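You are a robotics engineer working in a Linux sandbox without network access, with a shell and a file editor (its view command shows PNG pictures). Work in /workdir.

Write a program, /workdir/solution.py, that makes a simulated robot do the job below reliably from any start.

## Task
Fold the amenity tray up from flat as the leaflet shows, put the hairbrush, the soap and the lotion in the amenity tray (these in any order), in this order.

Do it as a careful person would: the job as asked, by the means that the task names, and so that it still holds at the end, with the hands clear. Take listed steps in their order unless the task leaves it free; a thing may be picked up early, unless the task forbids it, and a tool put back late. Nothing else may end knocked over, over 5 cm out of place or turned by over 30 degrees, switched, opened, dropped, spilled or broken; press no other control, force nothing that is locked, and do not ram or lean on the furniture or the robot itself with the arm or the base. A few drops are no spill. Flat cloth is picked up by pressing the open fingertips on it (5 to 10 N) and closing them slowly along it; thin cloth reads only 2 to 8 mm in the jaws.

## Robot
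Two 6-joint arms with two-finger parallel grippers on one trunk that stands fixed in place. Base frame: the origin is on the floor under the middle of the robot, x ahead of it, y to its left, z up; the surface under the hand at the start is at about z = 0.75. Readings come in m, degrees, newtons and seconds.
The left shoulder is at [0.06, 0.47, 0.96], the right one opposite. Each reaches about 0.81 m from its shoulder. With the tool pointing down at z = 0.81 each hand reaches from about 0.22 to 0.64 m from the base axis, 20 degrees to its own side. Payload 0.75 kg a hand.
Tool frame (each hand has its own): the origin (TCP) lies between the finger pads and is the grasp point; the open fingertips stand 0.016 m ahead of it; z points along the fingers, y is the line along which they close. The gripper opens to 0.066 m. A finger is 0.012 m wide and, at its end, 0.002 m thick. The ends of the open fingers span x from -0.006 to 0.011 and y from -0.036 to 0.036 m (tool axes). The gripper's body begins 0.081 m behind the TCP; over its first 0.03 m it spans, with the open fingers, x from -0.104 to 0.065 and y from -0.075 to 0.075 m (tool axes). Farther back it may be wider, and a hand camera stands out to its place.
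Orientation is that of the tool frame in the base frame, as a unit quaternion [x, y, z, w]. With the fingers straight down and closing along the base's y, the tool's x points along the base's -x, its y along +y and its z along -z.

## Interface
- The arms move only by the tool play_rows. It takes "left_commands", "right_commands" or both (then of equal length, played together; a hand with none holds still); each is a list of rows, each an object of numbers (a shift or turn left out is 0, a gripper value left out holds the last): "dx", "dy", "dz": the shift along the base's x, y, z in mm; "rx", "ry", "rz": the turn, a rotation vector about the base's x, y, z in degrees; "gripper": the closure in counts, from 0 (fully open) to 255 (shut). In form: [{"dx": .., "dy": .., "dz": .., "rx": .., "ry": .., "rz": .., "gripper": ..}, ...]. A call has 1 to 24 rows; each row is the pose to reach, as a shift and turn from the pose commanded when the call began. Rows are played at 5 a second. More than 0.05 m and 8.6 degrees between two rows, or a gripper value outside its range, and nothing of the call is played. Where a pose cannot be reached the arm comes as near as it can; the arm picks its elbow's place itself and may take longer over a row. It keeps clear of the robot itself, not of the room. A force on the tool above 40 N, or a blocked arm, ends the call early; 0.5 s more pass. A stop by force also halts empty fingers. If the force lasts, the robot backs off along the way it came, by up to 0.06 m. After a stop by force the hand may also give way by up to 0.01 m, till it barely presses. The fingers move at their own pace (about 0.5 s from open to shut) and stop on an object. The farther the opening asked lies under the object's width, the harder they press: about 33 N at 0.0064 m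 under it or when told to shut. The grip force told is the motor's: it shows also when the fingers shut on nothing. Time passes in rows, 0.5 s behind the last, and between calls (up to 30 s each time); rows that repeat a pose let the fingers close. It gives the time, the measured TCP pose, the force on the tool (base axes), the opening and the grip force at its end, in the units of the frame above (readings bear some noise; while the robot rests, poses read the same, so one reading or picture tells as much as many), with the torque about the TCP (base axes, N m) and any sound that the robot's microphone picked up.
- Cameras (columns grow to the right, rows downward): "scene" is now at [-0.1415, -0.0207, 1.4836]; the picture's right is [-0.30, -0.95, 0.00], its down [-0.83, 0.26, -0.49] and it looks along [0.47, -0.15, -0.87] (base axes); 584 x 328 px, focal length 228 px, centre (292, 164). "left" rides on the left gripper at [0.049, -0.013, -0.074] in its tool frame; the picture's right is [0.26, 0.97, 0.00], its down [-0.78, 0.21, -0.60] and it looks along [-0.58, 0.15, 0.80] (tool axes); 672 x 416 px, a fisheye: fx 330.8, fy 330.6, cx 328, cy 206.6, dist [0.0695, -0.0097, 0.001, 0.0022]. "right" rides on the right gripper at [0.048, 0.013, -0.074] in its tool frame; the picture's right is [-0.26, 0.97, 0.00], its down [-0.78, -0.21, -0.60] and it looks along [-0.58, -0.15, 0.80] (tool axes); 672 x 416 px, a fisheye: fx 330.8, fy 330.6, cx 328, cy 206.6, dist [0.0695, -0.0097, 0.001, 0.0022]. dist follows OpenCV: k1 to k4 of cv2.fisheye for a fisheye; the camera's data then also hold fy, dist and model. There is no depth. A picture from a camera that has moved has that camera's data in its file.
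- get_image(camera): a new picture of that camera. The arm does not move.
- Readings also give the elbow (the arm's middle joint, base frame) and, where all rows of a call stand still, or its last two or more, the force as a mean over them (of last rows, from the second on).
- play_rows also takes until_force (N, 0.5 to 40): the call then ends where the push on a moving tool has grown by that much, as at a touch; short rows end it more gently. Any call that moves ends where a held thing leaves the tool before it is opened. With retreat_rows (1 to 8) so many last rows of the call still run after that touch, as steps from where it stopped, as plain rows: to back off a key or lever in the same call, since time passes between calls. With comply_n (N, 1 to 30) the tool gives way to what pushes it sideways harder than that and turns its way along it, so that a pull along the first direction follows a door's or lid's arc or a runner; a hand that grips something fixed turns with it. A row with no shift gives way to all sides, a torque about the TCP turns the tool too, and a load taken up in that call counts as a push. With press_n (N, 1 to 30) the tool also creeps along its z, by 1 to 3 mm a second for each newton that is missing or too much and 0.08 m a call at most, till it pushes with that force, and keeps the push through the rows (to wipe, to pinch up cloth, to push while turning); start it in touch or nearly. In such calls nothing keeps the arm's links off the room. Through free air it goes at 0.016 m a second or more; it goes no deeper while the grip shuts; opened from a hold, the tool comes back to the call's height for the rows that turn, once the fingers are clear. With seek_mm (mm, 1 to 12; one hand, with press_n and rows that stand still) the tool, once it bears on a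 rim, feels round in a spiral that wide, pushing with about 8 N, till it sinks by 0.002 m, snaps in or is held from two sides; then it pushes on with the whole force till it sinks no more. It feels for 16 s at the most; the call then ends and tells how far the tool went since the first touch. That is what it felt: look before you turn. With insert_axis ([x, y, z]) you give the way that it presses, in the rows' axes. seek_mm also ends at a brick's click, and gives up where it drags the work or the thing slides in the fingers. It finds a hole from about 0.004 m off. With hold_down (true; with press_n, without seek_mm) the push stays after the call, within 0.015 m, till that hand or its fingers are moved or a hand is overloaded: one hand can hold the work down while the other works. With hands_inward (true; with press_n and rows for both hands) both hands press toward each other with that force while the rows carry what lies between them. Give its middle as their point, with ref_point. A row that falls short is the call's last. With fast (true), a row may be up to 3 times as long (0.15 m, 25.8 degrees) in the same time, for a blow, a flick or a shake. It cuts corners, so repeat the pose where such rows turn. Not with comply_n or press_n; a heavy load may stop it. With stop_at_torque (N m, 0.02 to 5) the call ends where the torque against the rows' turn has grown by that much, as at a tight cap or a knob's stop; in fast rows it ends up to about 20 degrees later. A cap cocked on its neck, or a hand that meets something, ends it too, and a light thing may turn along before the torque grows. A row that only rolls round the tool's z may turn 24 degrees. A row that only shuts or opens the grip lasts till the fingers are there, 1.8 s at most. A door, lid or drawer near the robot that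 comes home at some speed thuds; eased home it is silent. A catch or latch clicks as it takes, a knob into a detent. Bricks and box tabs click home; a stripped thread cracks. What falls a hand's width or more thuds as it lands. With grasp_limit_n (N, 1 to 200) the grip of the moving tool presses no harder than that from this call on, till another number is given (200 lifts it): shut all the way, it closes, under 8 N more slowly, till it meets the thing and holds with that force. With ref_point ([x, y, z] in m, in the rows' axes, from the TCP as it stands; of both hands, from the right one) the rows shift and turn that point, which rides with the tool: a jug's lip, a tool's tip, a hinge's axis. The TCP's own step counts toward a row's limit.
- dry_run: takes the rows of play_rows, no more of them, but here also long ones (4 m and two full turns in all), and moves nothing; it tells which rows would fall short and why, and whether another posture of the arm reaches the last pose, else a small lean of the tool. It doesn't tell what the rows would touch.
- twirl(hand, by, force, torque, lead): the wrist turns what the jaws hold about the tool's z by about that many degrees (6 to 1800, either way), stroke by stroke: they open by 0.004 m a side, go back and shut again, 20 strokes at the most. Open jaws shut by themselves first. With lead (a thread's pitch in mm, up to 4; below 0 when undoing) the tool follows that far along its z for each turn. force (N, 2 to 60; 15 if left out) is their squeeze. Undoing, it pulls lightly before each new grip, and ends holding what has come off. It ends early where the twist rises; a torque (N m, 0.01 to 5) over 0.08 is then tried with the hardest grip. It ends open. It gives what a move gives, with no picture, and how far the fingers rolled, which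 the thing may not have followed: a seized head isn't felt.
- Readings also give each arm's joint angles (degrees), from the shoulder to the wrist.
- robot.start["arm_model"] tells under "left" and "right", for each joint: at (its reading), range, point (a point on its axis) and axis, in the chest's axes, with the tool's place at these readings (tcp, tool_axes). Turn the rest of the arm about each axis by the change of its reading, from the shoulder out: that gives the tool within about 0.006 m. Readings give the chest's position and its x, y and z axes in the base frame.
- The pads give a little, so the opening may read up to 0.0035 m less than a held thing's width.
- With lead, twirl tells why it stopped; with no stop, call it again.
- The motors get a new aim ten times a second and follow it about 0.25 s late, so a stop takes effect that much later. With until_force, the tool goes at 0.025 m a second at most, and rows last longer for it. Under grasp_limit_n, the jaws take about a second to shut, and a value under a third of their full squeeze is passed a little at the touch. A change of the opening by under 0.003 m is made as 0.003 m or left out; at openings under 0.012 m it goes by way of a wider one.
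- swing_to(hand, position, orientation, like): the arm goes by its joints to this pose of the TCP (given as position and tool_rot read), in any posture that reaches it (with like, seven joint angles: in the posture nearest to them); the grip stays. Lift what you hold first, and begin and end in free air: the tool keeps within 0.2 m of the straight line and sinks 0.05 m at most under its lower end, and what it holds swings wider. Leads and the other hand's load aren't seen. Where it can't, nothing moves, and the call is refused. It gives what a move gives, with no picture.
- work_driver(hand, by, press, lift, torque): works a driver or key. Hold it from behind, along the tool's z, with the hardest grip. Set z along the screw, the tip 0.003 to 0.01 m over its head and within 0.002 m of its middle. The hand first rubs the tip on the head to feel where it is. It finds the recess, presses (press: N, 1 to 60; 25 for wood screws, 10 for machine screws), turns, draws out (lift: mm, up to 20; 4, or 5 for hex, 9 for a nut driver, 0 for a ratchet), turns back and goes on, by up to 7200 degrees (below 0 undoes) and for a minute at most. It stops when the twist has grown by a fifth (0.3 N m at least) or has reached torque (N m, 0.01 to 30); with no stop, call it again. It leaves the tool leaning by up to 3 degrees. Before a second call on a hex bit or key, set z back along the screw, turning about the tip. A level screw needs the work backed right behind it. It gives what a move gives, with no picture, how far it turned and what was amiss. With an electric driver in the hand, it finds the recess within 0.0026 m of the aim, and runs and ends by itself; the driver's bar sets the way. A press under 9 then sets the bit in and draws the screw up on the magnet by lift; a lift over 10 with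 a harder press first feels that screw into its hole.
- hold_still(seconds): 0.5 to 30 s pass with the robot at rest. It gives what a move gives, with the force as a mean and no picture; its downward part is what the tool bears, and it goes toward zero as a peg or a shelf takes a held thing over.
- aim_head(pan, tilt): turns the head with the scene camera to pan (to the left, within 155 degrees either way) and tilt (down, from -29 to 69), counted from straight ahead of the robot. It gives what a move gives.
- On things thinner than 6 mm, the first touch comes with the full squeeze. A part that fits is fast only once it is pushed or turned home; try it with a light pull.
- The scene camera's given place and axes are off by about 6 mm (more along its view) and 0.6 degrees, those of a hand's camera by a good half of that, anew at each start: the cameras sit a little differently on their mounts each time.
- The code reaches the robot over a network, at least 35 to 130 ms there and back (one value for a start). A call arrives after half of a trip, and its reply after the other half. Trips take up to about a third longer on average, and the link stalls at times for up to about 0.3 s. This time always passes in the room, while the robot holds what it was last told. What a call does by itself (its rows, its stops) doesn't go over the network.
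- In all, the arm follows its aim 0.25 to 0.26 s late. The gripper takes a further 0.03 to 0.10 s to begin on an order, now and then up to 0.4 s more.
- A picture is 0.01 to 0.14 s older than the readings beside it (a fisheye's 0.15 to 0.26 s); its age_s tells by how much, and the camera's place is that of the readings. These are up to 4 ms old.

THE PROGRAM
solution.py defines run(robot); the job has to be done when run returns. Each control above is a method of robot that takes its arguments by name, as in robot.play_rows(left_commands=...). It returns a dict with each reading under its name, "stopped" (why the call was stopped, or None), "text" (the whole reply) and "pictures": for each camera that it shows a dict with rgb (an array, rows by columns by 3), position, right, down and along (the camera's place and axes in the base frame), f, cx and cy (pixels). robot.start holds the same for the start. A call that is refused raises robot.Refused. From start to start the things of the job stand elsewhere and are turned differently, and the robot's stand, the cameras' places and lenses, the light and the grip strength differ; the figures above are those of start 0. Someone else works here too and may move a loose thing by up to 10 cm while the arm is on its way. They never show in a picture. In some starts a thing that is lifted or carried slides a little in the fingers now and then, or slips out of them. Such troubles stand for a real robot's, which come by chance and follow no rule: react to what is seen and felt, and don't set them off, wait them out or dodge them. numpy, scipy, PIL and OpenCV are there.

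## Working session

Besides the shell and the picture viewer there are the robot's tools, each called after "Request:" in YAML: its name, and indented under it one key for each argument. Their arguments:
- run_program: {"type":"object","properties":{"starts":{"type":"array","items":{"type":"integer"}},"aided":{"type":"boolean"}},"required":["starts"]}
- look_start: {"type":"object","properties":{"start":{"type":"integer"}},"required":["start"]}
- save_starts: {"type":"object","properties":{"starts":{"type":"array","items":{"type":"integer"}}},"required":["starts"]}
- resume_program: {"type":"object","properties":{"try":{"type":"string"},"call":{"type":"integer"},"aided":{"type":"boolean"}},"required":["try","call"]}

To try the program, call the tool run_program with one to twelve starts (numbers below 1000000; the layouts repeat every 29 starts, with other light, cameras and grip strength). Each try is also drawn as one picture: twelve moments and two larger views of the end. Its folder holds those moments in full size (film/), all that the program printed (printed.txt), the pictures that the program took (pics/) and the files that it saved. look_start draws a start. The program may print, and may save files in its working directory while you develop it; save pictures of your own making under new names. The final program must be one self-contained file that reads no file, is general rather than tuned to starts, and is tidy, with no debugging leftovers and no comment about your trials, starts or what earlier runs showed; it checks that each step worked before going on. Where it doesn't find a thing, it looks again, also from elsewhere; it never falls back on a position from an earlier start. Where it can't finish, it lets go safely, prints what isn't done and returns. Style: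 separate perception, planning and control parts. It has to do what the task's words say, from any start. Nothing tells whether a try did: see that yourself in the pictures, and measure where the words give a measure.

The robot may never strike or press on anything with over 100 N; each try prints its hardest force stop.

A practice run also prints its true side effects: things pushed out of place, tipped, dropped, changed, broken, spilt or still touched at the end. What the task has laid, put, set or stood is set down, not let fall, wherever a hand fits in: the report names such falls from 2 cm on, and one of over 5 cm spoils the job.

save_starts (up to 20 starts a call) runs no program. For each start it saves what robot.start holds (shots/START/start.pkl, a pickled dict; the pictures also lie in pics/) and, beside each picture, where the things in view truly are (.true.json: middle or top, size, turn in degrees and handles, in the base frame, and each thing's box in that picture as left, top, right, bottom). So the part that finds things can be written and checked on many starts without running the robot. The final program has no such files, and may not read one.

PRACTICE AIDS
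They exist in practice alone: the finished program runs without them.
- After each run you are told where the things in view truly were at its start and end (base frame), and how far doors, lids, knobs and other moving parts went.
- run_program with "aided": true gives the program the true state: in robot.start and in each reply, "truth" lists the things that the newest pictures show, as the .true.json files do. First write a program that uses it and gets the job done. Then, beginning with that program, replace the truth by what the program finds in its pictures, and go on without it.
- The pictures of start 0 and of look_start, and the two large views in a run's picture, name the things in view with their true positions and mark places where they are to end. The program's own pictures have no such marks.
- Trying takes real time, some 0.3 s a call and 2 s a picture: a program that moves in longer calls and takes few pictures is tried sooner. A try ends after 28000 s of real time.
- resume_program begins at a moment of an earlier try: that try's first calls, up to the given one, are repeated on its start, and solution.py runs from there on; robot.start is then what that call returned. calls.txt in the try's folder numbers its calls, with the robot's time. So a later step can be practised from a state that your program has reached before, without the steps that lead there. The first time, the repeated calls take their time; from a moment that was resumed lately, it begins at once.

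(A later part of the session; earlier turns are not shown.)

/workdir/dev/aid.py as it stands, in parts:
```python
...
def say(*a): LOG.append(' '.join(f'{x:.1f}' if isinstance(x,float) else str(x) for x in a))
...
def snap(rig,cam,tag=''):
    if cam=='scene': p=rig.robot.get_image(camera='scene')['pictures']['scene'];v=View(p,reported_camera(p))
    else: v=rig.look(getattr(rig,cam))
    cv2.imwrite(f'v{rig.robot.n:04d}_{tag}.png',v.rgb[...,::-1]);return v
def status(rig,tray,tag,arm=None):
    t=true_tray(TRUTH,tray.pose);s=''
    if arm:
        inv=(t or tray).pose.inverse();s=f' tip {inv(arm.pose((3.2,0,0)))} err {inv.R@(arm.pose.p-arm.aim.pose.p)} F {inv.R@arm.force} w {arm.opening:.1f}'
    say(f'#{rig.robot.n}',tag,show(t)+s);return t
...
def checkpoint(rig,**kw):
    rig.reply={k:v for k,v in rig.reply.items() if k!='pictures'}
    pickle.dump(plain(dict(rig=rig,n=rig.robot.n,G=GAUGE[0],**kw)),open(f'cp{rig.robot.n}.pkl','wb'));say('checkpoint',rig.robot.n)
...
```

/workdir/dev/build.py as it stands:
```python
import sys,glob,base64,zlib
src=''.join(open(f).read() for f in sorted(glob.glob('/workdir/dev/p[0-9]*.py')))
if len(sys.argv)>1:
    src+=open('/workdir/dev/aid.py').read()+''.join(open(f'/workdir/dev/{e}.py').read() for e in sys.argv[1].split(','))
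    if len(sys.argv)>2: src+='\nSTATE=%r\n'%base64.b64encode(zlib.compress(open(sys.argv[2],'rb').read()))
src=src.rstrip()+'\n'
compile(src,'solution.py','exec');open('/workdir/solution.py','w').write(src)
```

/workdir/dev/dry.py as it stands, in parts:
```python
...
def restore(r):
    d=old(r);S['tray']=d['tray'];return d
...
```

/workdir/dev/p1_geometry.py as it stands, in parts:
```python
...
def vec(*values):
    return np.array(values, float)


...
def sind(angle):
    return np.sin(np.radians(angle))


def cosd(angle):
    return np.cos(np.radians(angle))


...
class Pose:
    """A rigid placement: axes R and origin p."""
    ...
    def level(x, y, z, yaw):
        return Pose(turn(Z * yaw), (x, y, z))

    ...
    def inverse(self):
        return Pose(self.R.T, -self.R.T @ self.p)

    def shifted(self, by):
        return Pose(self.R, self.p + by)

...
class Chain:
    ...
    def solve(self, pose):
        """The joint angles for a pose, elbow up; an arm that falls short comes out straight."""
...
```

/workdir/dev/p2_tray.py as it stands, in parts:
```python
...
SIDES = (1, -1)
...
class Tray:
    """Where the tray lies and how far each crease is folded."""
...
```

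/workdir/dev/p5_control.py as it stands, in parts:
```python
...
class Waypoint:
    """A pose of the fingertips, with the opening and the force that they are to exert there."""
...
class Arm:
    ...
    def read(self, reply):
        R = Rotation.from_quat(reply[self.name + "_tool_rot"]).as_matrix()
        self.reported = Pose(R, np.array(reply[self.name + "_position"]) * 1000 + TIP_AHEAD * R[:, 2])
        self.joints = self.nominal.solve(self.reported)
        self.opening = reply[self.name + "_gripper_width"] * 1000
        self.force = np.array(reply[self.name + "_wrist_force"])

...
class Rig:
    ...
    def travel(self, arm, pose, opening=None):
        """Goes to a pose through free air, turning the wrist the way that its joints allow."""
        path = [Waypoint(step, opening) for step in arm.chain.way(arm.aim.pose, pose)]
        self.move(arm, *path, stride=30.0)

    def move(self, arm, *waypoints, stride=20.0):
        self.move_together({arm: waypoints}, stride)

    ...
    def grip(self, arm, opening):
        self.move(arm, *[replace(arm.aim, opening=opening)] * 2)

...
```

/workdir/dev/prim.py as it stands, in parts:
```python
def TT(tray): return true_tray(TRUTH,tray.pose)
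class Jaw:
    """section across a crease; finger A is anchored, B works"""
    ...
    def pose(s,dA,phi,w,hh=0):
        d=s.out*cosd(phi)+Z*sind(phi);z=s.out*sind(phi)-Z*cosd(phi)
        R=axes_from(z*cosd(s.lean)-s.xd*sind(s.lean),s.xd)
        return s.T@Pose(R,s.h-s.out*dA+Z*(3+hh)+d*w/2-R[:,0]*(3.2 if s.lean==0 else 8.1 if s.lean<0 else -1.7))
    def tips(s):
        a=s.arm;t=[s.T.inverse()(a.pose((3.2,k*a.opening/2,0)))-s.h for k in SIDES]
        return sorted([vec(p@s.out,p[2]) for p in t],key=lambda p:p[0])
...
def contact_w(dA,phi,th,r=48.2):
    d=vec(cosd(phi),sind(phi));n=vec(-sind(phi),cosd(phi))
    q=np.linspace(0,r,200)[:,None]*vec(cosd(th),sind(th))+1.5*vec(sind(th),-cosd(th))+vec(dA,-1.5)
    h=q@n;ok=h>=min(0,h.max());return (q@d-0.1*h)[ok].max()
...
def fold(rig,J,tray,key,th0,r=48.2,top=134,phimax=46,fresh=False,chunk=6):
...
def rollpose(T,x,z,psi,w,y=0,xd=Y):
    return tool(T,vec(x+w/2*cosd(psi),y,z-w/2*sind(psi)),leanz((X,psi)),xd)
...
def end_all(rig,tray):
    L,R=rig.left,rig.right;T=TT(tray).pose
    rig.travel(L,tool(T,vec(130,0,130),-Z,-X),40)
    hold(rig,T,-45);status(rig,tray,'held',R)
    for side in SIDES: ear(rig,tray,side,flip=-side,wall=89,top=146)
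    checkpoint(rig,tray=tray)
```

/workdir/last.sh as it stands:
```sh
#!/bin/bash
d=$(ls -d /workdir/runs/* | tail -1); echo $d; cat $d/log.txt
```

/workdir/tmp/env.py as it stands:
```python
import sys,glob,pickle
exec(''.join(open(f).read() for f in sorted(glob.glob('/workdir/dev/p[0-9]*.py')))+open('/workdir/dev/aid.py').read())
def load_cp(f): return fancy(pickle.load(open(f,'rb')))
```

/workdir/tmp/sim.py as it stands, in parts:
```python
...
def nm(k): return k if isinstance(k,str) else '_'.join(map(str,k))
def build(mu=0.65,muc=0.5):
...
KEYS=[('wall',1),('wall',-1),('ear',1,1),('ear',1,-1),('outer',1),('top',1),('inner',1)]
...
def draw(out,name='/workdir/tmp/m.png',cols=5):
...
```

Request:
resume_program:
  try: "036_start22"
  call: 218
  aided: true

```text
start 22: the program ran to its end; ended at 500 s after 13 calls; force stops 0; side effects: none; picture: runs/040_start22/film.png
truly, at the start (base frame, m): amenity tray middle [0.337, 0.013, 0.751], turned 85.0 degrees; hairbrush middle [0.303, -0.313, 0.768], turned -116.0 degrees; amenity tray inside top [0.333, 0.013, 0.753], turned 85.0 degrees; soap middle [0.395, -0.314, 0.769], turned -116.0 degrees; lotion middle [0.355, -0.394, 0.795], turned -116.0 degrees; amenity tray front wall middle [0.42, 0.006, 0.751], turned to -0.0 degrees (shut 90.0, open 0.0); amenity tray back wall middle [0.255, 0.02, 0.751], turned to -0.0 degrees (shut 90.0, open 0.0); amenity tray right outer wall middle [0.347, 0.135, 0.751], turned to 0.0 degrees (shut 90.0, open 0.0); amenity tray left outer wall middle [0.328, -0.109, 0.751], turned to 0.0 degrees (shut 90.0, open 0.0); amenity tray right front ear middle [0.429, 0.127, 0.751], turned to 0.0 degrees (shut 90.0, open 0.0); amenity tray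 right wall top middle [0.349, 0.162, 0.751], turned to -0.0 degrees (shut 90.0, open 0.0); amenity tray left front ear middle [0.409, -0.114, 0.751], turned to -0.0 degrees (shut 90.0, open 0.0); amenity tray right back ear middle [0.266, 0.14, 0.751], turned to -0.0 degrees (shut 90.0, open 0.0); amenity tray left wall top middle [0.325, -0.136, 0.751], turned to -0.0 degrees (shut 90.0, open 0.0); amenity tray left back ear middle [0.246, -0.101, 0.751], turned to 0.0 degrees (shut 90.0, open 0.0); toiletries board middle [0.346, -0.334, 0.754], turned -116.0 degrees
truly, at the end (base frame, m): amenity tray middle [0.407, 0.153, 0.751], turned -91.0 degrees; hairbrush middle [0.303, -0.313, 0.768], turned -116.0 degrees; amenity tray inside top [0.411, 0.153, 0.753], turned -91.0 degrees; soap middle [0.395, -0.314, 0.769], turned -116.0 degrees; lotion middle [0.355, -0.394, 0.795], turned -116.0 degrees; amenity tray back wall middle [0.466, 0.152, 0.776], turned to 89.9 degrees (shut 90.0, open 0.0); amenity tray right back ear middle [0.481, 0.038, 0.774], turned to -45.1 degrees (shut 90.0, open 0.0); amenity tray front wall middle [0.349, 0.155, 0.776], turned to 92.9 degrees (shut 90.0, open 0.0); amenity tray left back ear middle [0.487, 0.264, 0.774], turned to -45.1 degrees (shut 90.0, open 0.0); amenity tray right outer wall middle [0.404, 0.031, 0.752], turned to 0.2 degrees (shut 90.0, open 0.0); amenity tray left outer wall middle [0.41, 0.276, 0.752], turned to 0.4 degrees (shut 90.0, open 0.0); amenity tray right wall top middle [0.403, 0.003, 0.752], turned to 0.0 degrees (shut 90.0, open 0.0); amenity tray right front ear middle [0.332, 0.039, 0.775], turned to -34.5 degrees (shut 90.0, open 0.0); amenity tray left front ear middle [0.338, 0.271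, 0.775], turned to -34.5 degrees (shut 90.0, open 0.0); amenity tray left wall top middle [0.411, 0.303, 0.752], turned to 0.1 degrees (shut 90.0, open 0.0); amenity tray right inner wall middle [0.402, -0.021, 0.763], turned to 27.5 degrees (shut 90.0, open 0.0)
truly, parts that move: amenity tray front wall turns from 90 (shut) to 0 (open) degrees: -0 at the start, -0 to 93 on the way, 92.9 at the end; amenity tray back wall turns from 90 (shut) to 0 (open) degrees: -0 at the start, -0 to 97.5 on the way, 89.9 at the end; amenity tray right outer wall turns from 90 (shut) to 0 (open) degrees: 0 at the start, 0 to 0.3 on the way, 0.2 at the end; amenity tray left outer wall turns from 90 (shut) to 0 (open) degrees: 0 at the start, 0 to 0.4 on the way, 0.4 at the end; amenity tray right front ear turns from 90 (shut) to 0 (open) degrees: 0 at the start, -34.6 to 0 on the way, -34.5 at the end; amenity tray right wall top turns from 90 (shut) to 0 (open) degrees: -0 at the start, -0 to -0 on the way, 0 at the end; amenity tray left front ear turns from 90 (shut) to 0 (open) degrees: -0 at the start, -34.6 to -0 on the way, -34.5 at the end; amenity tray right back ear turns from 90 (shut) to 0 (open) degrees: -0 at the start, -45.1 to -0 on the way, -45.1 at the end
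```

```bash
cd /workdir; ./last.sh
```

```text
/workdir/runs/040_start22
carry -1 142.9 -49.5
#223 pinch [382.8 138.5 89.2] W 91,93 +(e -45,-34 o 0,0,28) -(e -45,-34 o 0,0,nan) tip [ 0.6 57.9 26.6] err [0.3 1.3 0.6] F [0.8 0.4 8.1] w 2.2
#224 turn [395.1 143.6 46.6 tilt 2] W 88,93 +(e -45,-34 o 0,0,28) -(e -45,-34 o 0,0,nan) tip [ 1.3 58.  29.9] err [-0.5  0.1 -0.1] F [-0.4  3.3  0.9] w 2.0
#225 turn [406.9 149.7 -0.9 tilt 1] W 88,93 +(e -45,-34 o 0,0,nan) -(e -45,-34 o 0,0,nan) tip [ 2.1 59.3 30.2] err [-1.2 -0.1  0.2] F [-3.6  1.8  0.9] w 2.0
#226 turn [407.6 150.4 -48.2 tilt 1] W 88,93 +(e -45,-34 o 0,0,nan) -(e -45,-34 o 0,0,nan) tip [ 1.5 60.  30.3] err [-0.6 -0.5  0.3] F [-3.7 -1.3  0.9] w 2.0
#227 turn [408.8 151.7 -90.9 tilt 1] W 89,93 +(e -45,-34 o 0,0,28) -(e -45,-34 o 0,0,nan) tip [ 0.9 60.  29. ] err [-0.9 -0.3 -1. ] F [-3.2 -5.4  0.9] w 2.0
#231 up [408.8 151.3 -91.2] W 90,93 +(e -45,-34 o 0,0,28) -(e -45,-34 o 0,0,nan) tip [  1.8  58.8 104.3] err [ 0.7 -1.5 -1.7] F [ 0.1 -1.2 -2.3] w 30.0
checkpoint 231
t))
         ~~~~~~~~~~^^^^^^^^^^^^
  File "solution.py", line 984, in experiment
    fold(rig,Jaw(L,T,X*146.3,X,Y),tray,[('outer',1),('top',1),('inner',1)],0,r=53.5,phimax=50,fresh=True,chunk=4)
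    ~~~~^^^^^^^^^^^^^^^^^^^^^^^^^^^^^^^^^^^^^^^^^^^^^^^^^^^^^^^^^^^^^^^^^^^^^^^^^^^^^^^^^^^^^^^^^^^^^^^^^^^^^^^^^
  File "solution.py", line 896, in fold
    if fresh: rig.travel(L,J.pose(dA,phi0,66,75),66);snap(rig,'left')
              ~~~~~~~~~~^^^^^^^^^^^^^^^^^^^^^^^^^^^^
  File "solution.py", line 666, in travel
    self.move(arm, *path, stride=30.0)
    ~~~~~~~~~^^^^^^^^^^^^^^^^^^^^^^^^^
  File "solution.py", line 669, in move
    self.move_together({arm: waypoints}, stride)
    ~~~~~~~~~~~~~~~~~~^^^^^^^^^^^^^^^^^^^^^^^^^^
  File "solution.py", line 676, in move_together
    raise Setback(f"the {arm.name} arm cannot follow the path")
<run_path>.Setback: the left arm cannot follow the path
```

```bash
cd /workdir
cat > dev/x21.py <<'E'
def experiment(robot):
    d=restore(robot);rig,tray=d['rig'],d['tray'];L,R=rig.left,rig.right
    snap(rig,'left');T=TT(tray).pose
    say(L.chain.solve(L.aim.pose),[L.chain.solve(Jaw(L,T,X*146.3,X,s*Y).pose(10,p,66,75)) for s in SIDES for p in (0,50)])
    fold(rig,Jaw(L,T,X*146.3,X,Y),tray,[('outer',1),('top',1),('inner',1)],0,r=53.5,phimax=50,fresh=True,chunk=4)
    rig.move(L,L.aim.pose.shifted(Z*80));snap(rig,'left');status(rig,tray,'off');checkpoint(rig,tray=tray)
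E
python3 dev/build.py prim,x21 runs/040_start22/cp231.pkl && python3 dev/dry.py; head -3 tmp/log.txt; grep -n "" /dev/null; python3 - <<'E'
exec(open('/workdir/tmp/env.py').read())
d=load_cp('/workdir/runs/040_start22/cp231.pkl');L=d['rig'].left;print(L.chain.limits,d['tray'].pose.yaw)
E
```

```text
)
    ~~~~^^^^^^^^^^^^^^^^^^^^^^^^^^^^^^^^^^^^^^^^^^^^^^^^^^^^^^^^^^^^^^^^^^^^^^^^^^^^^^^^^^^^^^^^^^^^^^^^^^^^^^^^^
  File "solution.py", line 896, in fold
    if fresh: rig.travel(L,J.pose(dA,phi0,66,75),66);snap(rig,'left')
              ~~~~~~~~~~^^^^^^^^^^^^^^^^^^^^^^^^^^^^
  File "solution.py", line 666, in travel
    self.move(arm, *path, stride=30.0)
    ~~~~~~~~~^^^^^^^^^^^^^^^^^^^^^^^^^
  File "solution.py", line 669, in move
    self.move_together({arm: waypoints}, stride)
    ~~~~~~~~~~~~~~~~~~^^^^^^^^^^^^^^^^^^^^^^^^^^
  File "solution.py", line 676, in move_together
    raise Setback(f"the {arm.name} arm cannot follow the path")
sol.Setback: the left arm cannot follow the path


  #232 
[ 39.1  38.6  68.4  -2.   73.3 -49.5] [array([  55.6,   65.2,   22.7,   -2.1,   92.3, -122.9]), array([ 42.7,  35.8,  90.7,  66.8,  38.5, 172.8]), array([55.2, 70.8, 11.7, -2.1, 97.8, 56.6]), array([42.2, 36.5, 89.3, 65.9, 39.1, -6.4])]
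py(robot))
[[-175.  175.]
 [-104.   70.]
 [   2.  178.]
 [-175.  175.]
 [-105.  126.]
 [-175.  175.]] -91.08370917830769
```

```bash
cd /workdir; cat > dev/x21.py <<'E'
def experiment(robot):
    d=restore(robot);rig,tray=d['rig'],d['tray'];L,R=rig.left,rig.right
    tray=Tray(tray.pose@Pose.level(0,0,0,180));snap(rig,'left');T=TT(tray).pose
    fold(rig,Jaw(L,T,X*146.3,X,Y),tray,[('outer',1),('top',1),('inner',1)],0,r=53.5,phimax=50,fresh=True,chunk=4)
    rig.move(L,L.aim.pose.shifted(Z*80));snap(rig,'left');status(rig,tray,'off');checkpoint(rig,tray=tray)
E
python3 dev/build.py prim,x21 runs/040_start22/cp231.pkl && python3 dev/dry.py
```

```text
)
    ~~~~^^^^^^^^^^^^^^^^^^^^^^^^^^^^^^^^^^^^^^^^^^^^^^^^^^^^^^^^^^^^^^^^^^^^^^^^^^^^^^^^^^^^^^^^^^^^^^^^^^^^^^^^^
  File "solution.py", line 896, in fold
    if fresh: rig.travel(L,J.pose(dA,phi0,66,75),66);snap(rig,'left')
              ~~~~~~~~~~^^^^^^^^^^^^^^^^^^^^^^^^^^^^
  File "solution.py", line 666, in travel
    self.move(arm, *path, stride=30.0)
    ~~~~~~~~~^^^^^^^^^^^^^^^^^^^^^^^^^
  File "solution.py", line 669, in move
    self.move_together({arm: waypoints}, stride)
    ~~~~~~~~~~~~~~~~~~^^^^^^^^^^^^^^^^^^^^^^^^^^
  File "solution.py", line 676, in move_together
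    raise Setback(f"the {arm.name} arm cannot follow the path")
sol.Setback: the left arm cannot follow the path
```

Request:
resume_program:
  try: "040_start22"
  call: 231
  aided: true

```text
start 22: the program ran to its end; ended at 528 s after 20 calls; force stops 0; side effects: none; picture: runs/041_start22/film.png
truly, at the start (base frame, m): amenity tray middle [0.337, 0.013, 0.751], turned 85.0 degrees; hairbrush middle [0.303, -0.313, 0.768], turned -116.0 degrees; amenity tray inside top [0.333, 0.013, 0.753], turned 85.0 degrees; soap middle [0.395, -0.314, 0.769], turned -116.0 degrees; lotion middle [0.355, -0.394, 0.795], turned -116.0 degrees; amenity tray front wall middle [0.42, 0.006, 0.751], turned to -0.0 degrees (shut 90.0, open 0.0); amenity tray back wall middle [0.255, 0.02, 0.751], turned to -0.0 degrees (shut 90.0, open 0.0); amenity tray right outer wall middle [0.347, 0.135, 0.751], turned to 0.0 degrees (shut 90.0, open 0.0); amenity tray left outer wall middle [0.328, -0.109, 0.751], turned to 0.0 degrees (shut 90.0, open 0.0); amenity tray right front ear middle [0.429, 0.127, 0.751], turned to 0.0 degrees (shut 90.0, open 0.0); amenity tray right wall top middle [0.349, 0.162, 0.751], turned to -0.0 degrees (shut 90.0, open 0.0); amenity tray left front ear middle [0.409, -0.114, 0.751], turned to -0.0 degrees (shut 90.0, open 0.0); amenity tray right back ear middle [0.266, 0.14, 0.751], turned to -0.0 degrees (shut 90.0, open 0.0); amenity tray left wall top middle [0.325, -0.136, 0.751], turned to -0.0 degrees (shut 90.0, open 0.0); amenity tray left back ear middle [0.246, -0.101, 0.751], turned to 0.0 degrees (shut 90.0, open 0.0); toiletries board middle [0.346, -0.334, 0.754], turned -116.0 degrees
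truly, at the end (base frame, m): amenity tray middle [0.406, 0.149, 0.752], turned -92.0 degrees; hairbrush middle [0.303, -0.313, 0.768], turned -116.0 degrees; amenity tray inside top [0.41, 0.149, 0.753], turned -92.0 degrees; soap middle [0.395, -0.314, 0.769], turned -116.0 degrees; lotion middle [0.355, -0.394, 0.795], turned -116.0 degrees; amenity tray left inner wall middle [0.412, 0.322, 0.764], turned to 31.0 degrees (shut 90.0, open 0.0); amenity tray left wall top middle [0.411, 0.299, 0.752], turned to 1.4 degrees (shut 90.0, open 0.0); amenity tray left outer wall middle [0.41, 0.272, 0.752], turned to -0.0 degrees (shut 90.0, open 0.0); amenity tray left front ear middle [0.338, 0.268, 0.775], turned to -34.5 degrees (shut 90.0, open 0.0); amenity tray left back ear middle [0.487, 0.259, 0.774], turned to -45.1 degrees (shut 90.0, open 0.0); amenity tray front wall middle [0.348, 0.152, 0.776], turned to 92.9 degrees (shut 90.0, open 0.0); amenity tray back wall middle [0.465, 0.147, 0.776], turned to 89.9 degrees (shut 90.0, open 0.0); toiletries board middle [0.346, -0.334, 0.754], turned -116.0 degrees; left desk drawer middle [0.416, 0.235, 0.628], slid to 0.0 (shut 0.0, open 0.36); folding leaflet middle [0.571, -0.286, 0.883], turned -92.0 degrees; amenity tray right back ear middle [0.478, 0.033, 0.774], turned to -45.1 degrees (shut 90.0, open 0.0)
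truly, parts that move: amenity tray front wall turns from 90 (shut) to 0 (open) degrees: -0 at the start, -0 to 93 on the way, 92.9 at the end; amenity tray back wall turns from 90 (shut) to 0 (open) degrees: -0 at the start, -0 to 97.5 on the way, 89.9 at the end; amenity tray right outer wall turns from 90 (shut) to 0 (open) degrees: 0 at the start, 0 to 0.3 on the way, 0.2 at the end; amenity tray left outer wall turns from 90 (shut) to 0 (open) degrees: 0 at the start, -2.3 to 0.4 on the way, -0 at the end; amenity tray right front ear turns from 90 (shut) to 0 (open) degrees: 0 at the start, -34.6 to 0 on the way, -34.5 at the end; amenity tray right wall top turns from 90 (shut) to 0 (open) degrees: -0 at the start, -0 to -0 on the way, 0 at the end; amenity tray left front ear turns from 90 (shut) to 0 (open) degrees: -0 at the start, -34.6 to -0 on the way, -34.5 at the end; amenity tray right back ear turns from 90 (shut) to 0 (open) degrees: -0 at the start, -45.1 to -0 on the way, -45.1 at the end
```

```bash
cd /workdir; ./last.sh
```

```text
/workdir/runs/041_start22
  shut ang -0.0 0.1 0.1 A [0.8 4.4] B [56.4  1.7] w 55.7 G 3.3 N 36 F [ 2.3  0.3 31.1] [0.8 3.  0.2] 0
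  th 11 phi 7 w 55.7 ang -0.1 5.4 5.5 A [2.1 4.3] B [55.2 10.7] w 53.5 G 8.8 N 41 F [ 5.7  6.5 32. ] [0.8 3.  0.2] 0
  th 21 phi 17 w 55.3 ang -0.1 10.5 11.1 A [2.  4.4] B [52.7 19.5] w 52.9 G 8.0 N 38 F [ 6.   8.1 33.8] [0.8 3.  0.2] 0
  th 32 phi 27 w 54.8 ang -0.1 14.0 18.8 A [1.8 5. ] B [48.8 28.2] w 52.4 G 7.1 N 27 F [ 5.8  8.  28.1] [0.8 3.  0.2] 0
  th 42 phi 37 w 54.3 ang -0.1 12.2 32.7 A [1.6 5.4] B [42.8 35.8] w 51.2 G 4.3 N 24 F [ 6.6  8.1 26.7] [0.8 3.  0.2] 0
  th 52 phi 47 w 53.7 ang -2.3 1.3 58.4 A [1.3 5.2] B [34.8 40.5] w 48.7 G 18.8 N 24 F [ 3.9  6.7 27.4] [0.7 2.9 0.1] 0
  th 58 phi 52 w 53.4 ang -2.3 1.4 64.2 A [1.  5.4] B [30.6 43. ] w 47.9 G 17.3 N 24 F [ 6.8  8.7 26.8] [ 0.3  2.6 -0. ] 0
  open ang -1.9 1.4 31.0 A [-2.3  5.5] B [38.4 57.7] w 66.1 G 0.1 N 0 F [-3.8 -2.5 -3.5] [-0.6 -0.5 -0.7] 0
  back ang -0.0 1.4 31.0 A [-2.1  6.7] B [64.   6.9] w 66.1 G 0.0 N 0 F [-1.8 -3.2 -1.4] [-1.4 -4.1 -0.6] 0
#251 off [407.4 147.1 88.2] W 93,90 +(e -34,-45 o -0,1,31) -(e nan,-45 o nan,nan,nan)
checkpoint 251
```

```bash
cd /workdir; cat > dev/x22.py <<'E'
def flap(rig,tray,phi0,phi1,sq,N,phimax,r=53.5):
    L=rig.left;T=TT(tray).pose;J=Jaw(L,T,X*146.3,X,Y);dA=10
    W=lambda phi,w,cmd,hh=0:Waypoint(J.pose(dA,phi,w,hh),cmd,-J.N*Z)
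    def rep(tag):
        t=TT(tray);A,B=J.tips();s=(T.inverse()@t.pose).p[0];say(f'  {tag} ang',t.folds['outer',1],t.folds['top',1],t.folds['inner',1],'A',A-(s,0),'B',B-(s,0),f'w {L.opening:.1f} G',rig.reply['left_grasp_force'],f'N {J.N:.0f} F',J.T.R.T@L.force,'slid',s)
    say('try',phi0,phi1,sq,N)
    rig.travel(L,J.pose(dA,phi0,66,30),66);rig.move(L,W(phi0,66,66,8));rig.move(L,W(phi0,66,66),stride=3);J.N=20;rig.move(L,W(phi0,66,66),stride=10)
    w=r+dA-1;dA-=0;rig.move(L,W(phi0,w,w));rep('touch');J.N=N;rig.move(L,W(phi1,w,w),stride=8);rig.move(L,W(phi1,w-1,w-sq));rep('shut')
    dA=L.opening-r+0.7;cmd=w-sq;e=-dA*sind(phi1);pts=[];p=phi1
    while p<phimax:
        p+=2.5;a=p+np.degrees(np.arcsin((e+dA*sind(p))/r));pts.append((a,p))
    for i in range(0,len(pts),4):
        rows=[]
        for a,p in pts[i:i+4]:
            J.N=np.interp(p,[14,30],[N,24]);w=contact_w(dA,p,a,r)-0.5;rows.append(W(p,w,min(cmd,w-3.5)))
        rig.move(L,*rows);rep(f'th {a:.0f} phi {p:.0f} w {w:.1f}')
    J.N=14;rig.move(L,W(p,L.opening+1,L.opening+1),stride=30);J.N=0;rig.move(L,W(p,66,66,2),W(0,66,66,3),W(0,66,66,30))
def experiment(robot):
    d=restore(robot);rig,tray=d['rig'],d['tray'];L,R=rig.left,rig.right
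    tray=Tray(tray.pose@Pose.level(0,0,0,180));snap(rig,'left')
    for v in ((-3,-3,5,38),(-3,-1,5,38),(-2,0,5,38),(-2,-1,6.5,38),(-2,-1,5,28)):
        flap(rig,tray,*v,12);snap(rig,'left')
E
python3 dev/build.py prim,x22 runs/040_start22/cp231.pkl
```

```text
(no output)
```

Request:
resume_program:
  try: "040_start22"
  call: 231
  aided: true

```text
start 22: the program ran to its end; ended at 585 s after 62 calls; force stops 0; side effects: none; picture: runs/042_start22/film.png
truly, at the start (base frame, m): amenity tray middle [0.337, 0.013, 0.751], turned 85.0 degrees; hairbrush middle [0.303, -0.313, 0.768], turned -116.0 degrees; amenity tray inside top [0.333, 0.013, 0.753], turned 85.0 degrees; soap middle [0.395, -0.314, 0.769], turned -116.0 degrees; lotion middle [0.355, -0.394, 0.795], turned -116.0 degrees; amenity tray front wall middle [0.42, 0.006, 0.751], turned to -0.0 degrees (shut 90.0, open 0.0); amenity tray back wall middle [0.255, 0.02, 0.751], turned to -0.0 degrees (shut 90.0, open 0.0); amenity tray right outer wall middle [0.347, 0.135, 0.751], turned to 0.0 degrees (shut 90.0, open 0.0); amenity tray left outer wall middle [0.328, -0.109, 0.751], turned to 0.0 degrees (shut 90.0, open 0.0); amenity tray right front ear middle [0.429, 0.127, 0.751], turned to 0.0 degrees (shut 90.0, open 0.0); amenity tray right wall top middle [0.349, 0.162, 0.751], turned to -0.0 degrees (shut 90.0, open 0.0); amenity tray left front ear middle [0.409, -0.114, 0.751], turned to -0.0 degrees (shut 90.0, open 0.0); amenity tray right back ear middle [0.266, 0.14, 0.751], turned to -0.0 degrees (shut 90.0, open 0.0); amenity tray left wall top middle [0.325, -0.136, 0.751], turned to -0.0 degrees (shut 90.0, open 0.0); amenity tray left back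 ear middle [0.246, -0.101, 0.751], turned to 0.0 degrees (shut 90.0, open 0.0); toiletries board middle [0.346, -0.334, 0.754], turned -116.0 degrees
truly, at the end (base frame, m): amenity tray middle [0.408, 0.152, 0.752], turned -92.0 degrees; hairbrush middle [0.303, -0.313, 0.768], turned -116.0 degrees; amenity tray inside top [0.412, 0.152, 0.753], turned -92.0 degrees; soap middle [0.395, -0.314, 0.769], turned -116.0 degrees; lotion middle [0.355, -0.394, 0.795], turned -116.0 degrees; amenity tray left inner wall middle [0.413, 0.329, 0.752], turned to -0.4 degrees (shut 90.0, open 0.0); amenity tray left wall top middle [0.412, 0.302, 0.752], turned to 0.5 degrees (shut 90.0, open 0.0); amenity tray left outer wall middle [0.411, 0.275, 0.751], turned to -0.0 degrees (shut 90.0, open 0.0); amenity tray left front ear middle [0.338, 0.271, 0.775], turned to -34.5 degrees (shut 90.0, open 0.0); amenity tray left back ear middle [0.488, 0.263, 0.774], turned to -45.1 degrees (shut 90.0, open 0.0); amenity tray back wall middle [0.467, 0.151, 0.776], turned to 89.9 degrees (shut 90.0, open 0.0); amenity tray front wall middle [0.35, 0.154, 0.776], turned to 92.9 degrees (shut 90.0, open 0.0); left desk drawer middle [0.416, 0.235, 0.628], slid to 0.0 (shut 0.0, open 0.36); toiletries board middle [0.346, -0.334, 0.754], turned -116.0 degrees; amenity tray right back ear middle [0.482, 0.037, 0.774], turned to -45.1 degrees (shut 90.0, open 0.0); amenity tray right outer wall middle [0.404, 0.03, 0.752], turned to 0.2 degrees (shut 90.0, open 0.0)
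truly, parts that move: amenity tray front wall turns from 90 (shut) to 0 (open) degrees: -0 at the start, -0 to 92.9 on the way, 92.9 at the end; amenity tray back wall turns from 90 (shut) to 0 (open) degrees: -0 at the start, -0 to 89.9 on the way, 89.9 at the end; amenity tray right outer wall turns from 90 (shut) to 0 (open) degrees: 0 at the start, 0 to 0.2 on the way, 0.2 at the end; amenity tray left outer wall turns from 90 (shut) to 0 (open) degrees: 0 at the start, -0.1 to 0.4 on the way, -0 at the end; amenity tray right front ear turns from 90 (shut) to 0 (open) degrees: 0 at the start, -34.5 to 0 on the way, -34.5 at the end; amenity tray right wall top turns from 90 (shut) to 0 (open) degrees: -0 at the start, -0 to -0 on the way, 0 at the end; amenity tray left front ear turns from 90 (shut) to 0 (open) degrees: -0 at the start, -34.5 to -0 on the way, -34.5 at the end; amenity tray right back ear turns from 90 (shut) to 0 (open) degrees: -0 at the start, -45.1 to -0 on the way, -45.1 at the end
```

```bash
cd /workdir; ./last.sh
```

```text
/workdir/runs/042_start22
try -3 -3 5 38
  touch ang 0.2 0.1 0.1 A [-5.4  4.5] B [56.7  1.7] w 62.2 G 0.7 N 20 F [ 4.5  5.1 22.8] slid -0.0
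  shut ang -0.0 0.1 0.1 A [-4.3  4.1] B [55.   1.6] w 59.4 G 4.8 N 38 F [ 5.9  4.5 35. ] slid 1.6
  th 8 phi 7 w 59.7 ang -0.1 5.8 5.1 A [-4.6  4.3] B [52.5 10.8] w 57.4 G 1.8 N 38 F [ 3.6  5.1 30.1] slid 1.9
  th 14 phi 12 w 59.4 ang -0.1 8.7 8.0 A [-4.7  4.2] B [51.3 15.7] w 57.1 G 0.6 N 38 F [ 4.9  7.7 32.2] slid 1.9
try -3 -1 5 38
  touch ang -0.0 0.4 0.0 A [-6.   4.5] B [56.6  1.5] w 62.7 G 0.8 N 20 F [ 3.6  4.2 21.5] slid 0.0
  shut ang -0.1 0.7 0.0 A [-5.8  3.9] B [53.3  2.7] w 59.1 G 4.0 N 38 F [ 4.5  5.8 31.1] slid 0.0
  th 10 phi 9 w 59.3 ang -0.1 6.4 6.2 A [-6.   4.4] B [52.1 13.1] w 58.8 G 5.4 N 38 F [ 3.7  6.5 29.8] slid 0.0
  th 16 phi 14 w 59.1 ang -0.1 9.4 9.1 A [-6.1  4.2] B [50.5 17.7] w 58.2 G 4.2 N 38 F [ 4.8  6.3 31.9] slid 0.0
try -2 0 5 38
  touch ang -0.0 0.3 -0.2 A [-9.4  4.2] B [54.1  1.7] w 63.6 G 1.9 N 20 F [ 2.8  5.3 20.5] slid 0.0
  shut ang -0.1 1.8 1.0 A [-9.3  4.1] B [52.9  4. ] w 62.2 G 10.5 N 38 F [ 4.6  5.7 31.2] slid 0.0
  th 12 phi 10 w 62.3 ang -0.1 7.5 7.6 A [-9.4  4.2] B [51.4 14.4] w 61.6 G 9.5 N 38 F [ 4.3  8.8 33.1] slid 0.0
  th 15 phi 12 w 62.2 ang -0.1 9.0 9.2 A [-9.2  4.3] B [51.1 17.1] w 61.6 G 8.4 N 38 F [ 4.6  7.1 31.2] slid 0.0
try -2 -1 6.5 38
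  touch ang -0.0 0.8 -0.1 A [-10.5   4.2] B [53.3  1.9] w 63.8 G 1.7 N 20 F [ 3.7  5.2 21.5] slid 0.1
  shut ang -0.1 1.5 0.4 A [-10.2   4. ] B [53.1  2.7] w 63.3 G 16.0 N 38 F [ 5.1  6.2 32.1] slid 0.1
  th 11 phi 9 w 63.4 ang -0.1 7.1 7.6 A [-10.2   4.3] B [51.9 13.5] w 62.7 G 14.4 N 38 F [ 4.1  6.5 31.3] slid 0.1
  th 17 phi 14 w 63.1 ang -0.1 10.2 11.2 A [-10.2   4.3] B [50.3 19. ] w 62.2 G 12.0 N 38 F [ 4.9  8.2 33.6] slid 0.1
try -2 -1 5 28
  touch ang -0.0 0.6 -0.5 A [-10.5   4.1] B [53.   1.6] w 63.6 G 2.9 N 20 F [ 3.4  5.1 20.6] slid 0.4
  shut ang -0.1 1.1 0.3 A [-10.3   4.1] B [53.   2.8] w 63.3 G 12.6 N 28 F [ 4.4  6.3 27.3] slid 0.3
  th 11 phi 9 w 63.4 ang -0.1 7.1 7.2 A [-10.2   4.2] B [51.7 13.6] w 62.7 G 11.6 N 28 F [ 3.4  5.8 25.7] slid 0.3
  th 17 phi 14 w 63.1 ang -0.1 10.0 10.5 A [-10.3   4.6] B [50.2 19.1] w 62.2 G 10.0 N 28 F [ 4.3  6.4 25.4] slid 0.3
```

```bash
cd /workdir
cat >> dev/prim.py <<'E'
def flap_point(o,t,i,s):
    d=lambda a:vec(cosd(a),0,sind(a));a=o+t+i;n=vec(sind(a),0,-cosd(a))
    return vec(98.3,0,1.5)+48*d(o)+6.9*d(o+t)+s*d(a)+1.5*n,n
ROLL=[(10,0,50,17,45,0,1.5),(25,0,42,14,45,0,1.5),(45,0,38,13,45,0,1.5),(65,0,37,12,42,4,1.5),(80,0,36,12,38,12,1.5),(90,0,38,12,34,20,2),(90,15,52,12,30,26,5),(90,30,52,12,28,26,5),(90,45,52,13,26,27,5),(90,60,52,14,25,27,5),(90,75,52,16,23,26,4),(90,90,58,21,18,24,4),(90,90,70,27,11,21,3),(90,90,80,33,5,16,3),(90,90,90,38,0,10,3)]
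def roll_way(T,o,t,i,s,psi,w,f):
    P,n=flap_point(o,t,i,s);lead=np.interp(o+t+i,[160,200],[2,0]);P=P+lead*vec(cosd(psi),0,-sind(psi))
    return Waypoint(rollpose(T,P[0],P[2],psi,w),w,T.R@(-n*f*(1,1,1) if o+t+i<200 else vec(0,0,-f)))
E
cat > dev/x23.py <<'E'
def experiment(robot):
    d=restore(robot);rig,tray=d['rig'],d['tray'];L,R=rig.left,rig.right
    snap(rig,'left');end_all(rig,tray);T=TT(tray).pose
    rig.travel(L,rollpose(T,215,80,45,0),0);snap(rig,'left')
    rig.move(L,rollpose(T,215,6,45,0),rollpose(T,185,6,45,0));status(rig,tray,'under',L)
    for k,r in enumerate(ROLL):
        rig.move(L,roll_way(T,*r),stride=6);status(rig,tray,str(r),L)
        if k in(4,11,14): checkpoint(rig,tray=tray)
    snap(rig,'left');rig.grip(L,0);status(rig,tray,'shut',L)
    rig.move(L,Waypoint(L.aim.pose,0));rig.grip(L,40);status(rig,tray,'open',L);rig.move(L,L.aim.pose.shifted(Z*80));snap(rig,'left');status(rig,tray,'up',L);checkpoint(rig,tray=tray)
E
python3 dev/build.py prim,x23 runs/041_start22/cp251.pkl && python3 dev/dry.py
```

```text
dry ok
```

Request:
resume_program:
  try: "041_start22"
  call: 251
  aided: true

```text
start 22: the program ran to its end; ended at 633 s after 49 calls; force stops 0; side effects: amenity is still touched; picture: runs/043_start22/film.png
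truly, at the start (base frame, m): amenity tray middle [0.337, 0.013, 0.751], turned 85.0 degrees; hairbrush middle [0.303, -0.313, 0.768], turned -116.0 degrees; amenity tray inside top [0.333, 0.013, 0.753], turned 85.0 degrees; soap middle [0.395, -0.314, 0.769], turned -116.0 degrees; lotion middle [0.355, -0.394, 0.795], turned -116.0 degrees; amenity tray front wall middle [0.42, 0.006, 0.751], turned to -0.0 degrees (shut 90.0, open 0.0); amenity tray back wall middle [0.255, 0.02, 0.751], turned to -0.0 degrees (shut 90.0, open 0.0); amenity tray right outer wall middle [0.347, 0.135, 0.751], turned to 0.0 degrees (shut 90.0, open 0.0); amenity tray left outer wall middle [0.328, -0.109, 0.751], turned to 0.0 degrees (shut 90.0, open 0.0); amenity tray right front ear middle [0.429, 0.127, 0.751], turned to 0.0 degrees (shut 90.0, open 0.0); amenity tray right wall top middle [0.349, 0.162, 0.751], turned to -0.0 degrees (shut 90.0, open 0.0); amenity tray left front ear middle [0.409, -0.114, 0.751], turned to -0.0 degrees (shut 90.0, open 0.0); amenity tray right back ear middle [0.266, 0.14, 0.751], turned to -0.0 degrees (shut 90.0, open 0.0); amenity tray left wall top middle [0.325, -0.136, 0.751], turned to -0.0 degrees (shut 90.0, open 0.0); amenity tray left back ear middle [0.246, -0.101, 0.751], turned to 0.0 degrees (shut 90.0, open 0.0); toiletries board middle [0.346, -0.334, 0.754], turned -116.0 degrees
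truly, at the end (base frame, m): amenity tray middle [0.404, 0.151, 0.751], turned -91.0 degrees; hairbrush middle [0.303, -0.313, 0.768], turned -116.0 degrees; amenity tray inside top [0.408, 0.151, 0.753], turned -91.0 degrees; soap middle [0.395, -0.314, 0.769], turned -116.0 degrees; lotion middle [0.355, -0.394, 0.795], turned -116.0 degrees; amenity tray left inner wall middle [0.405, 0.26, 0.807], turned to 72.4 degrees (shut 90.0, open 0.0); amenity tray right outer wall middle [0.401, 0.029, 0.752], turned to 0.2 degrees (shut 90.0, open 0.0); amenity tray left wall top middle [0.406, 0.28, 0.793], turned to 28.2 degrees (shut 90.0, open 0.0); amenity tray front wall middle [0.344, 0.152, 0.776], turned to 87.7 degrees (shut 90.0, open 0.0); amenity tray back wall middle [0.465, 0.15, 0.775], turned to 83.0 degrees (shut 90.0, open 0.0); amenity tray left outer wall middle [0.406, 0.265, 0.77], turned to 51.5 degrees (shut 90.0, open 0.0); amenity tray left front ear middle [0.371, 0.249, 0.775], turned to 85.1 degrees (shut 90.0, open 0.0); amenity tray right front ear middle [0.327, 0.036, 0.774], turned to -34.5 degrees (shut 90.0, open 0.0); amenity tray right wall top middle [0.401, 0.001, 0.752], turned to 0.0 degrees (shut 90.0, open 0.0); amenity tray right back ear middle [0.481, 0.037, 0.772], turned to -44.5 degrees (shut 90.0, open 0.0); amenity tray left back ear middle [0.485, 0.263, 0.772], turned to -45.4 degrees (shut 90.0, open 0.0)
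truly, parts that move: amenity tray front wall turns from 90 (shut) to 0 (open) degrees: -0 at the start, -0 to 92.9 on the way, 87.7 at the end; amenity tray back wall turns from 90 (shut) to 0 (open) degrees: -0 at the start, -0 to 89.9 on the way, 83 at the end; amenity tray right outer wall turns from 90 (shut) to 0 (open) degrees: 0 at the start, 0 to 0.2 on the way, 0.2 at the end; amenity tray left outer wall turns from 90 (shut) to 0 (open) degrees: 0 at the start, -2.3 to 90.7 on the way, 51.5 at the end; amenity tray right front ear turns from 90 (shut) to 0 (open) degrees: 0 at the start, -34.5 to 0 on the way, -34.5 at the end; amenity tray right wall top turns from 90 (shut) to 0 (open) degrees: -0 at the start, -0 to -0 on the way, 0 at the end; amenity tray left front ear turns from 90 (shut) to 0 (open) degrees: -0 at the start, -34.5 to 142.6 on the way, 85.1 at the end; amenity tray right back ear turns from 90 (shut) to 0 (open) degrees: -0 at the start, -45.1 to -0 on the way, -44.5 at the end
```

```bash
cd /workdir; ./last.sh | sed 's/ -(e[^)]*)//'
```

```text
/workdir/runs/043_start22
#258 held [407.8 147.9 88.0] W 93,90 +(e -34,nan o 0,1,31) tip [-43.6   0.3   4.1] err [2.2 0.1 1.1] F [ 1.  -0.7 15.8] w 0.0
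#261 pinch [407.5 147.9 88.1] W 88,90 +(e -1,nan o 0,1,31) tip [124.2  58.4  22.8] err [ 1.1 -0.4 -0.7] F [-0.3 -0.9  5.2] w 2.2
#263 ear 146 [407.5 147.9 88.1] W 85,90 +(e 142,nan o 0,1,31) tip [71.9 41.5 24. ] err [ 0.  -1.9  0.3] F [-4.  -3.3 -1.1] w 2.5
#265 ear 95 [406.9 148.1 88.4] W 87,90 +(e 95,-45 o 0,1,31) tip [92.4 29.5 24.2] err [-0.1 -0.6  0.2] F [-2.6 -4.7 -3.8] w 2.0
#267 done [406.9 148.1 88.4] W 87,90 +(e 85,nan o 0,1,31) tip [93.2 31.  82.6] err [ 0.6 -0.2 -1.4] F [-0.3  1.8 -1.6] w 24.9
#270 pinch [407.1 147.9 88.2] W 87,82 +(e 85,-46 o 0,1,31) tip [123.2 -58.2  23.2] err [-0.   0.8 -0.3] F [ 1.4 -0.2  1.2] w 0.0
#272 ear 146 [407.1 147.9 88.2] W 87,82 +(e 85,-46 o 0,1,31) tip [ 71.8 -42.9  23.1] err [-0.3  0.5 -0.6] F [1.8 3.6 0.8] w 0.0
#274 ear 95 [407.1 147.9 88.2] W 87,82 +(e 85,-45 o 0,1,31) tip [ 91.2 -31.2  24.2] err [-1.5 -0.1  0.3] F [-1.7 -1.9 -1. ] w 0.0
#276 done [407.1 147.9 88.2] W 87,82 +(e 85,-45 o 0,1,31) tip [ 92.9 -31.8  83.1] err [ 0.1  0.3 -0.9] F [ 0.6  0.6 -1.9] w 24.9
checkpoint 276
#279 under [407.1 147.9 88.2] W 87,82 +(e 85,-45 o -0,1,32) tip [186.8  -2.1   8.6] err [ 1.9 -2.1  2.6] F [ 2.  -2.  -0.6] w 0.0
#280 (10, 0, 50, 17, 45, 0, 1.5) [407.1 148.0 88.2] W 87,82 +(e 85,-45 o 5,7,52) tip [165.4  -1.2  23.8] err [ 1.9 -1.2  0.2] F [ 2.  -2.9 -1.8] w 0.0
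#281 (25, 0, 42, 14, 45, 0, 1.5) [407.0 148.0 88.3] W 87,82 +(e 85,-45 o 15,7,49) tip [160.2  -1.1  34.3] err [ 3.9 -0.9 -1.3] F [ 2.4 -1.8 -3.4] w 0.0
#282 (45, 0, 38, 13, 45, 0, 1.5) [407.1 147.9 88.3] W 87,82 +(e 85,-45 o 32,8,51) tip [146.7  -0.8  50.7] err [ 5.1 -0.7 -0.9] F [ 2.  -1.8 -2.3] w 0.0
#283 (65, 0, 37, 12, 42, 4, 1.5) [407.1 148.0 88.2] W 87,82 +(e 85,-45 o 56,8,48) tip [126.2  -2.3  61.6] err [ 2.8 -2.4  1. ] F [ 2.6  1.2 -0.8] w 3.1
#284 (80, 0, 36, 12, 38, 12, 1.5) [407.1 147.9 88.3] W 87,82 +(e 87,-45 o 72,7,47) tip [112.5  -2.7  64.5] err [ 2.2 -2.6  2.4] F [ 3.6  1.9 -1. ] w 12.9
checkpoint 284
#285 (90, 0, 38, 12, 34, 20, 2) [407.1 147.9 88.2] W 87,82 +(e 89,-45 o 83,7,48) tip [103.1  -2.   63.1] err [ 1.1 -2.   3.1] F [1.3 0.  0.7] w 20.2
#286 (90, 15, 52, 12, 30, 26, 5) [407.1 148.0 88.2] W 87,82 +(e 89,-46 o 85,12,65) tip [99.  -1.9 56.6] err [ 0.1 -1.9  1.8] F [2.2 3.9 6.3] w 26.3
#287 (90, 30, 52, 12, 28, 26, 5) [407.1 147.9 88.2] W 87,82 +(e 89,-46 o 85,14,78) tip [97.5 -2.1 53.6] err [ 1.6 -2.1  1.7] F [1.3 1.7 5.3] w 26.0
#288 (90, 45, 52, 13, 26, 27, 5) [407.1 148.0 88.2] W 87,82 +(e 89,-46 o 86,14,100) tip [96.6 -2.1 47.9] err [ 3.6 -2.1 -0.2] F [2.6 1.7 5. ] w 26.0
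#289 (90, 60, 52, 14, 25, 27, 5) [407.1 147.9 88.2] W 87,82 +(e 89,-46 o 84,12,109) tip [92.4 -0.6 43. ] err [ 1.4 -0.6 -0.4] F [1.4 2.2 4.2] w 26.0
#290 (90, 75, 52, 16, 23, 26, 4) [407.1 147.9 88.3] W 87,82 +(e 89,-46 o 83,12,120) tip [91.2 -0.1 37.2] err [ 1.3 -0.1 -0.5] F [2.4 3.  3.7] w 26.0
#291 (90, 90, 58, 21, 18, 24, 4) [407.1 148.0 88.2] W 87,82 +(e 89,-46 o 86,11,127) tip [89.5 -1.4 32.5] err [-0.9 -1.4  3.7] F [ 2.2  4.7 11.5] w 25.2
checkpoint 291
#292 (90, 90, 70, 27, 11, 21, 3) [406.9 147.9 88.3] W 87,81 +(e 89,-46 o 88,15,130) tip [89.4 -2.2 30.2] err [-1.7 -1.8  7.6] F [ 4.4  7.5 16.7] w 22.4
#293 (90, 90, 80, 33, 5, 16, 3) [406.8 148.0 88.2 tilt 1] W 87,79 +(e 90,-47 o 91,34,132) tip [92.2 -3.  22.5] err [ 0.2 -2.7  5.9] F [ 3.5  6.1 13.8] w 14.6
#294 (90, 90, 90, 38, 0, 10, 3) [406.9 148.1 88.3 tilt 1] W 88,79 +(e 90,-47 o 91,50,125) tip [93.7 -3.7 16.5] err [-1.  -3.4  5. ] F [ 2.3  1.8 10.4] w 11.5
checkpoint 294
#296 shut [406.7 148.1 88.4 tilt 1] W 88,79 +(e 90,-47 o 91,56,123) tip [95.4 -4.  14.2] err [ 0.6 -3.4  2.8] F [1.2 0.8 5.2] w 8.1
#298 open [406.8 148.3 88.4] W 88,82 +(e 89,-48 o 88,40,114) tip [93.3 -3.8 14.4] err [-1.2 -3.1  3. ] F [-1.7 -0.  -0.1] w 40.6
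#300 up [405.5 149.0 89.3] W 88,83 +(e 85,-45 o 52,28,72) tip [93.1 -3.1 91.4] err [-0.8  0.2 -0.1] F [-0.2  0.5 -2.1] w 40.3
checkpoint 300
```

```bash
cd /workdir
cat > tmp/sim2.py <<'E'
exec(open('/workdir/tmp/sim.py').read())
def simulate(path,init=(88,88,84,84,0,0,30),mu=0.65,muc=0.5,k0=8.5,err=(0,0),speed=80,kp=1200,soft=0.72,ktop=1.0):
    """path rows: (xB,zB,psi,w,fx,fz)"""
    m=build(mu,muc);m.actuator_gainprm[:2,0]=kp;m.actuator_biasprm[:2,1]=-kp;m.dof_damping[[m.joint(k).dofadr[0] for k in 'xz']]=100;m.dof_frictionloss[[m.joint(k).dofadr[0] for k in 'xz']]=0.0
    d=mujoco.MjData(m);J=[m.joint(nm(k)).qposadr[0] for k in KEYS];G=[m.joint(k).qposadr[0] for k in 'xzrAB']
    k=np.array((190,190,42,42,118,113*ktop,112))*k0/113/1000;rest=np.array(init,float);wear=np.clip(rest/26,0,1);d.qpos[J]=np.radians(rest)
    def q(r): x,z,psi,w,fx,fz=r;c=w if w>10 or fz==0 or z>20 else 3;return vec((x+err[0]+w/2*cosd(psi))/1000+fx/kp,(z+err[1]-w/2*sind(psi))/1000+fz/kp,np.radians(psi),c/2000,c/2000)
    d.qpos[G]=q(path[0]);out=[]
    for a,b in zip(path,path[1:]):
        qa,qb=q(a),q(b);n=int(max(200,np.abs((qb-qa)*(1,1,.05,2,2)).max()*1e6/speed));fm=0
        for s in range(n+60):
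            d.ctrl[:]=qa+(qb-qa)*min(1,s/n);th=np.degrees(d.qpos[J])
            rest=np.minimum(np.maximum(rest,np.minimum(0.58*th-8,0.51*th)),np.maximum(th,0));wear=np.maximum(wear,np.clip(rest/26,0,1));d.qfrc_applied[J]=-k*(1-soft*wear)*(th-rest);mujoco.mj_step(m,d);fm=max(fm,abs(d.qfrc_constraint[G[0]]))
        out.append((th.copy(),d.qpos[G].copy(),fm))
    return out
def brief(o): return ' '.join('%.0f/%.0f/%.0f'%tuple(th[4:]) for th,_,_ in o[3:])+' F%.0f'%max(f for *_,f in o)
E
cat > tmp/s2.py <<'E'
exec(open('/workdir/tmp/sim2.py').read())
old=[(215,6,45,0),(190,6,45,0),(170,22,45,0),(155,40,45,10),(138,55,45,25),(120,66,42,36),(100,72,38,40),(85,72,33,42),(72,66,28,42),(63,56,25,41),(63,42,15,38),(69,30,8,31),(79,22,3,21),(90,20,0,10)]
print('old',brief(simulate([r+(0,0) for r in old])))
P=[(215,6,45,0,0,0),(185,6,45,0,0,0),(165,24,45,0,-1,0),(148,42,45,0,-2,0),(128,55,45,4,-2,0),(110,59,40,14,-3,0),(98,58,35,22,-5,-3),(88,55,30,28,-6,-5),(78,49,26,32,-5,-5),(70,42,22,36,-3,-3),(68,32,18,36,0,-3),(73,22,12,29,1,-2),(81,15,5,20,0,-2),(90,11,0,10,0,-2)]
for e in((0,0),(0,3),(0,-3),(3,0),(-3,0)):
    o=simulate(P,err=e);print(e,brief(o))
    if e==(0,0): draw(o)
E
time python3 tmp/s2.py
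```

```text
old 32/10/57 52/9/53 73/6/45 86/6/42 90/11/54 90/13/74 90/19/91 90/25/105 88/26/123 90/32/134 F8
(0, 0) 39/11/68 59/11/70 71/10/67 83/13/86 90/21/88 90/23/94 88/28/102 86/34/111 88/51/109 89/79/102 F10
(0, 3) 39/11/66 59/11/68 70/11/64 78/10/65 89/14/90 90/20/91 90/26/100 86/33/110 88/40/117 89/73/108 F13
(0, -3) 39/12/71 58/11/70 70/10/68 78/14/84 90/22/94 90/24/97 84/31/104 87/37/111 88/64/98 89/80/101 F12
(3, 0) 35/11/68 54/12/74 60/13/73 62/21/68 54/99/14 53/113/-4 51/113/-1 52/98/18 53/77/44 54/59/65 F14
(-3, 0) 43/11/68 64/10/65 78/12/73 90/13/79 90/23/85 90/23/92 90/25/103 86/32/112 89/40/117 89/72/109 F15
real	0m2.650s
user	0m1.802s
sys	0m0.249s
```

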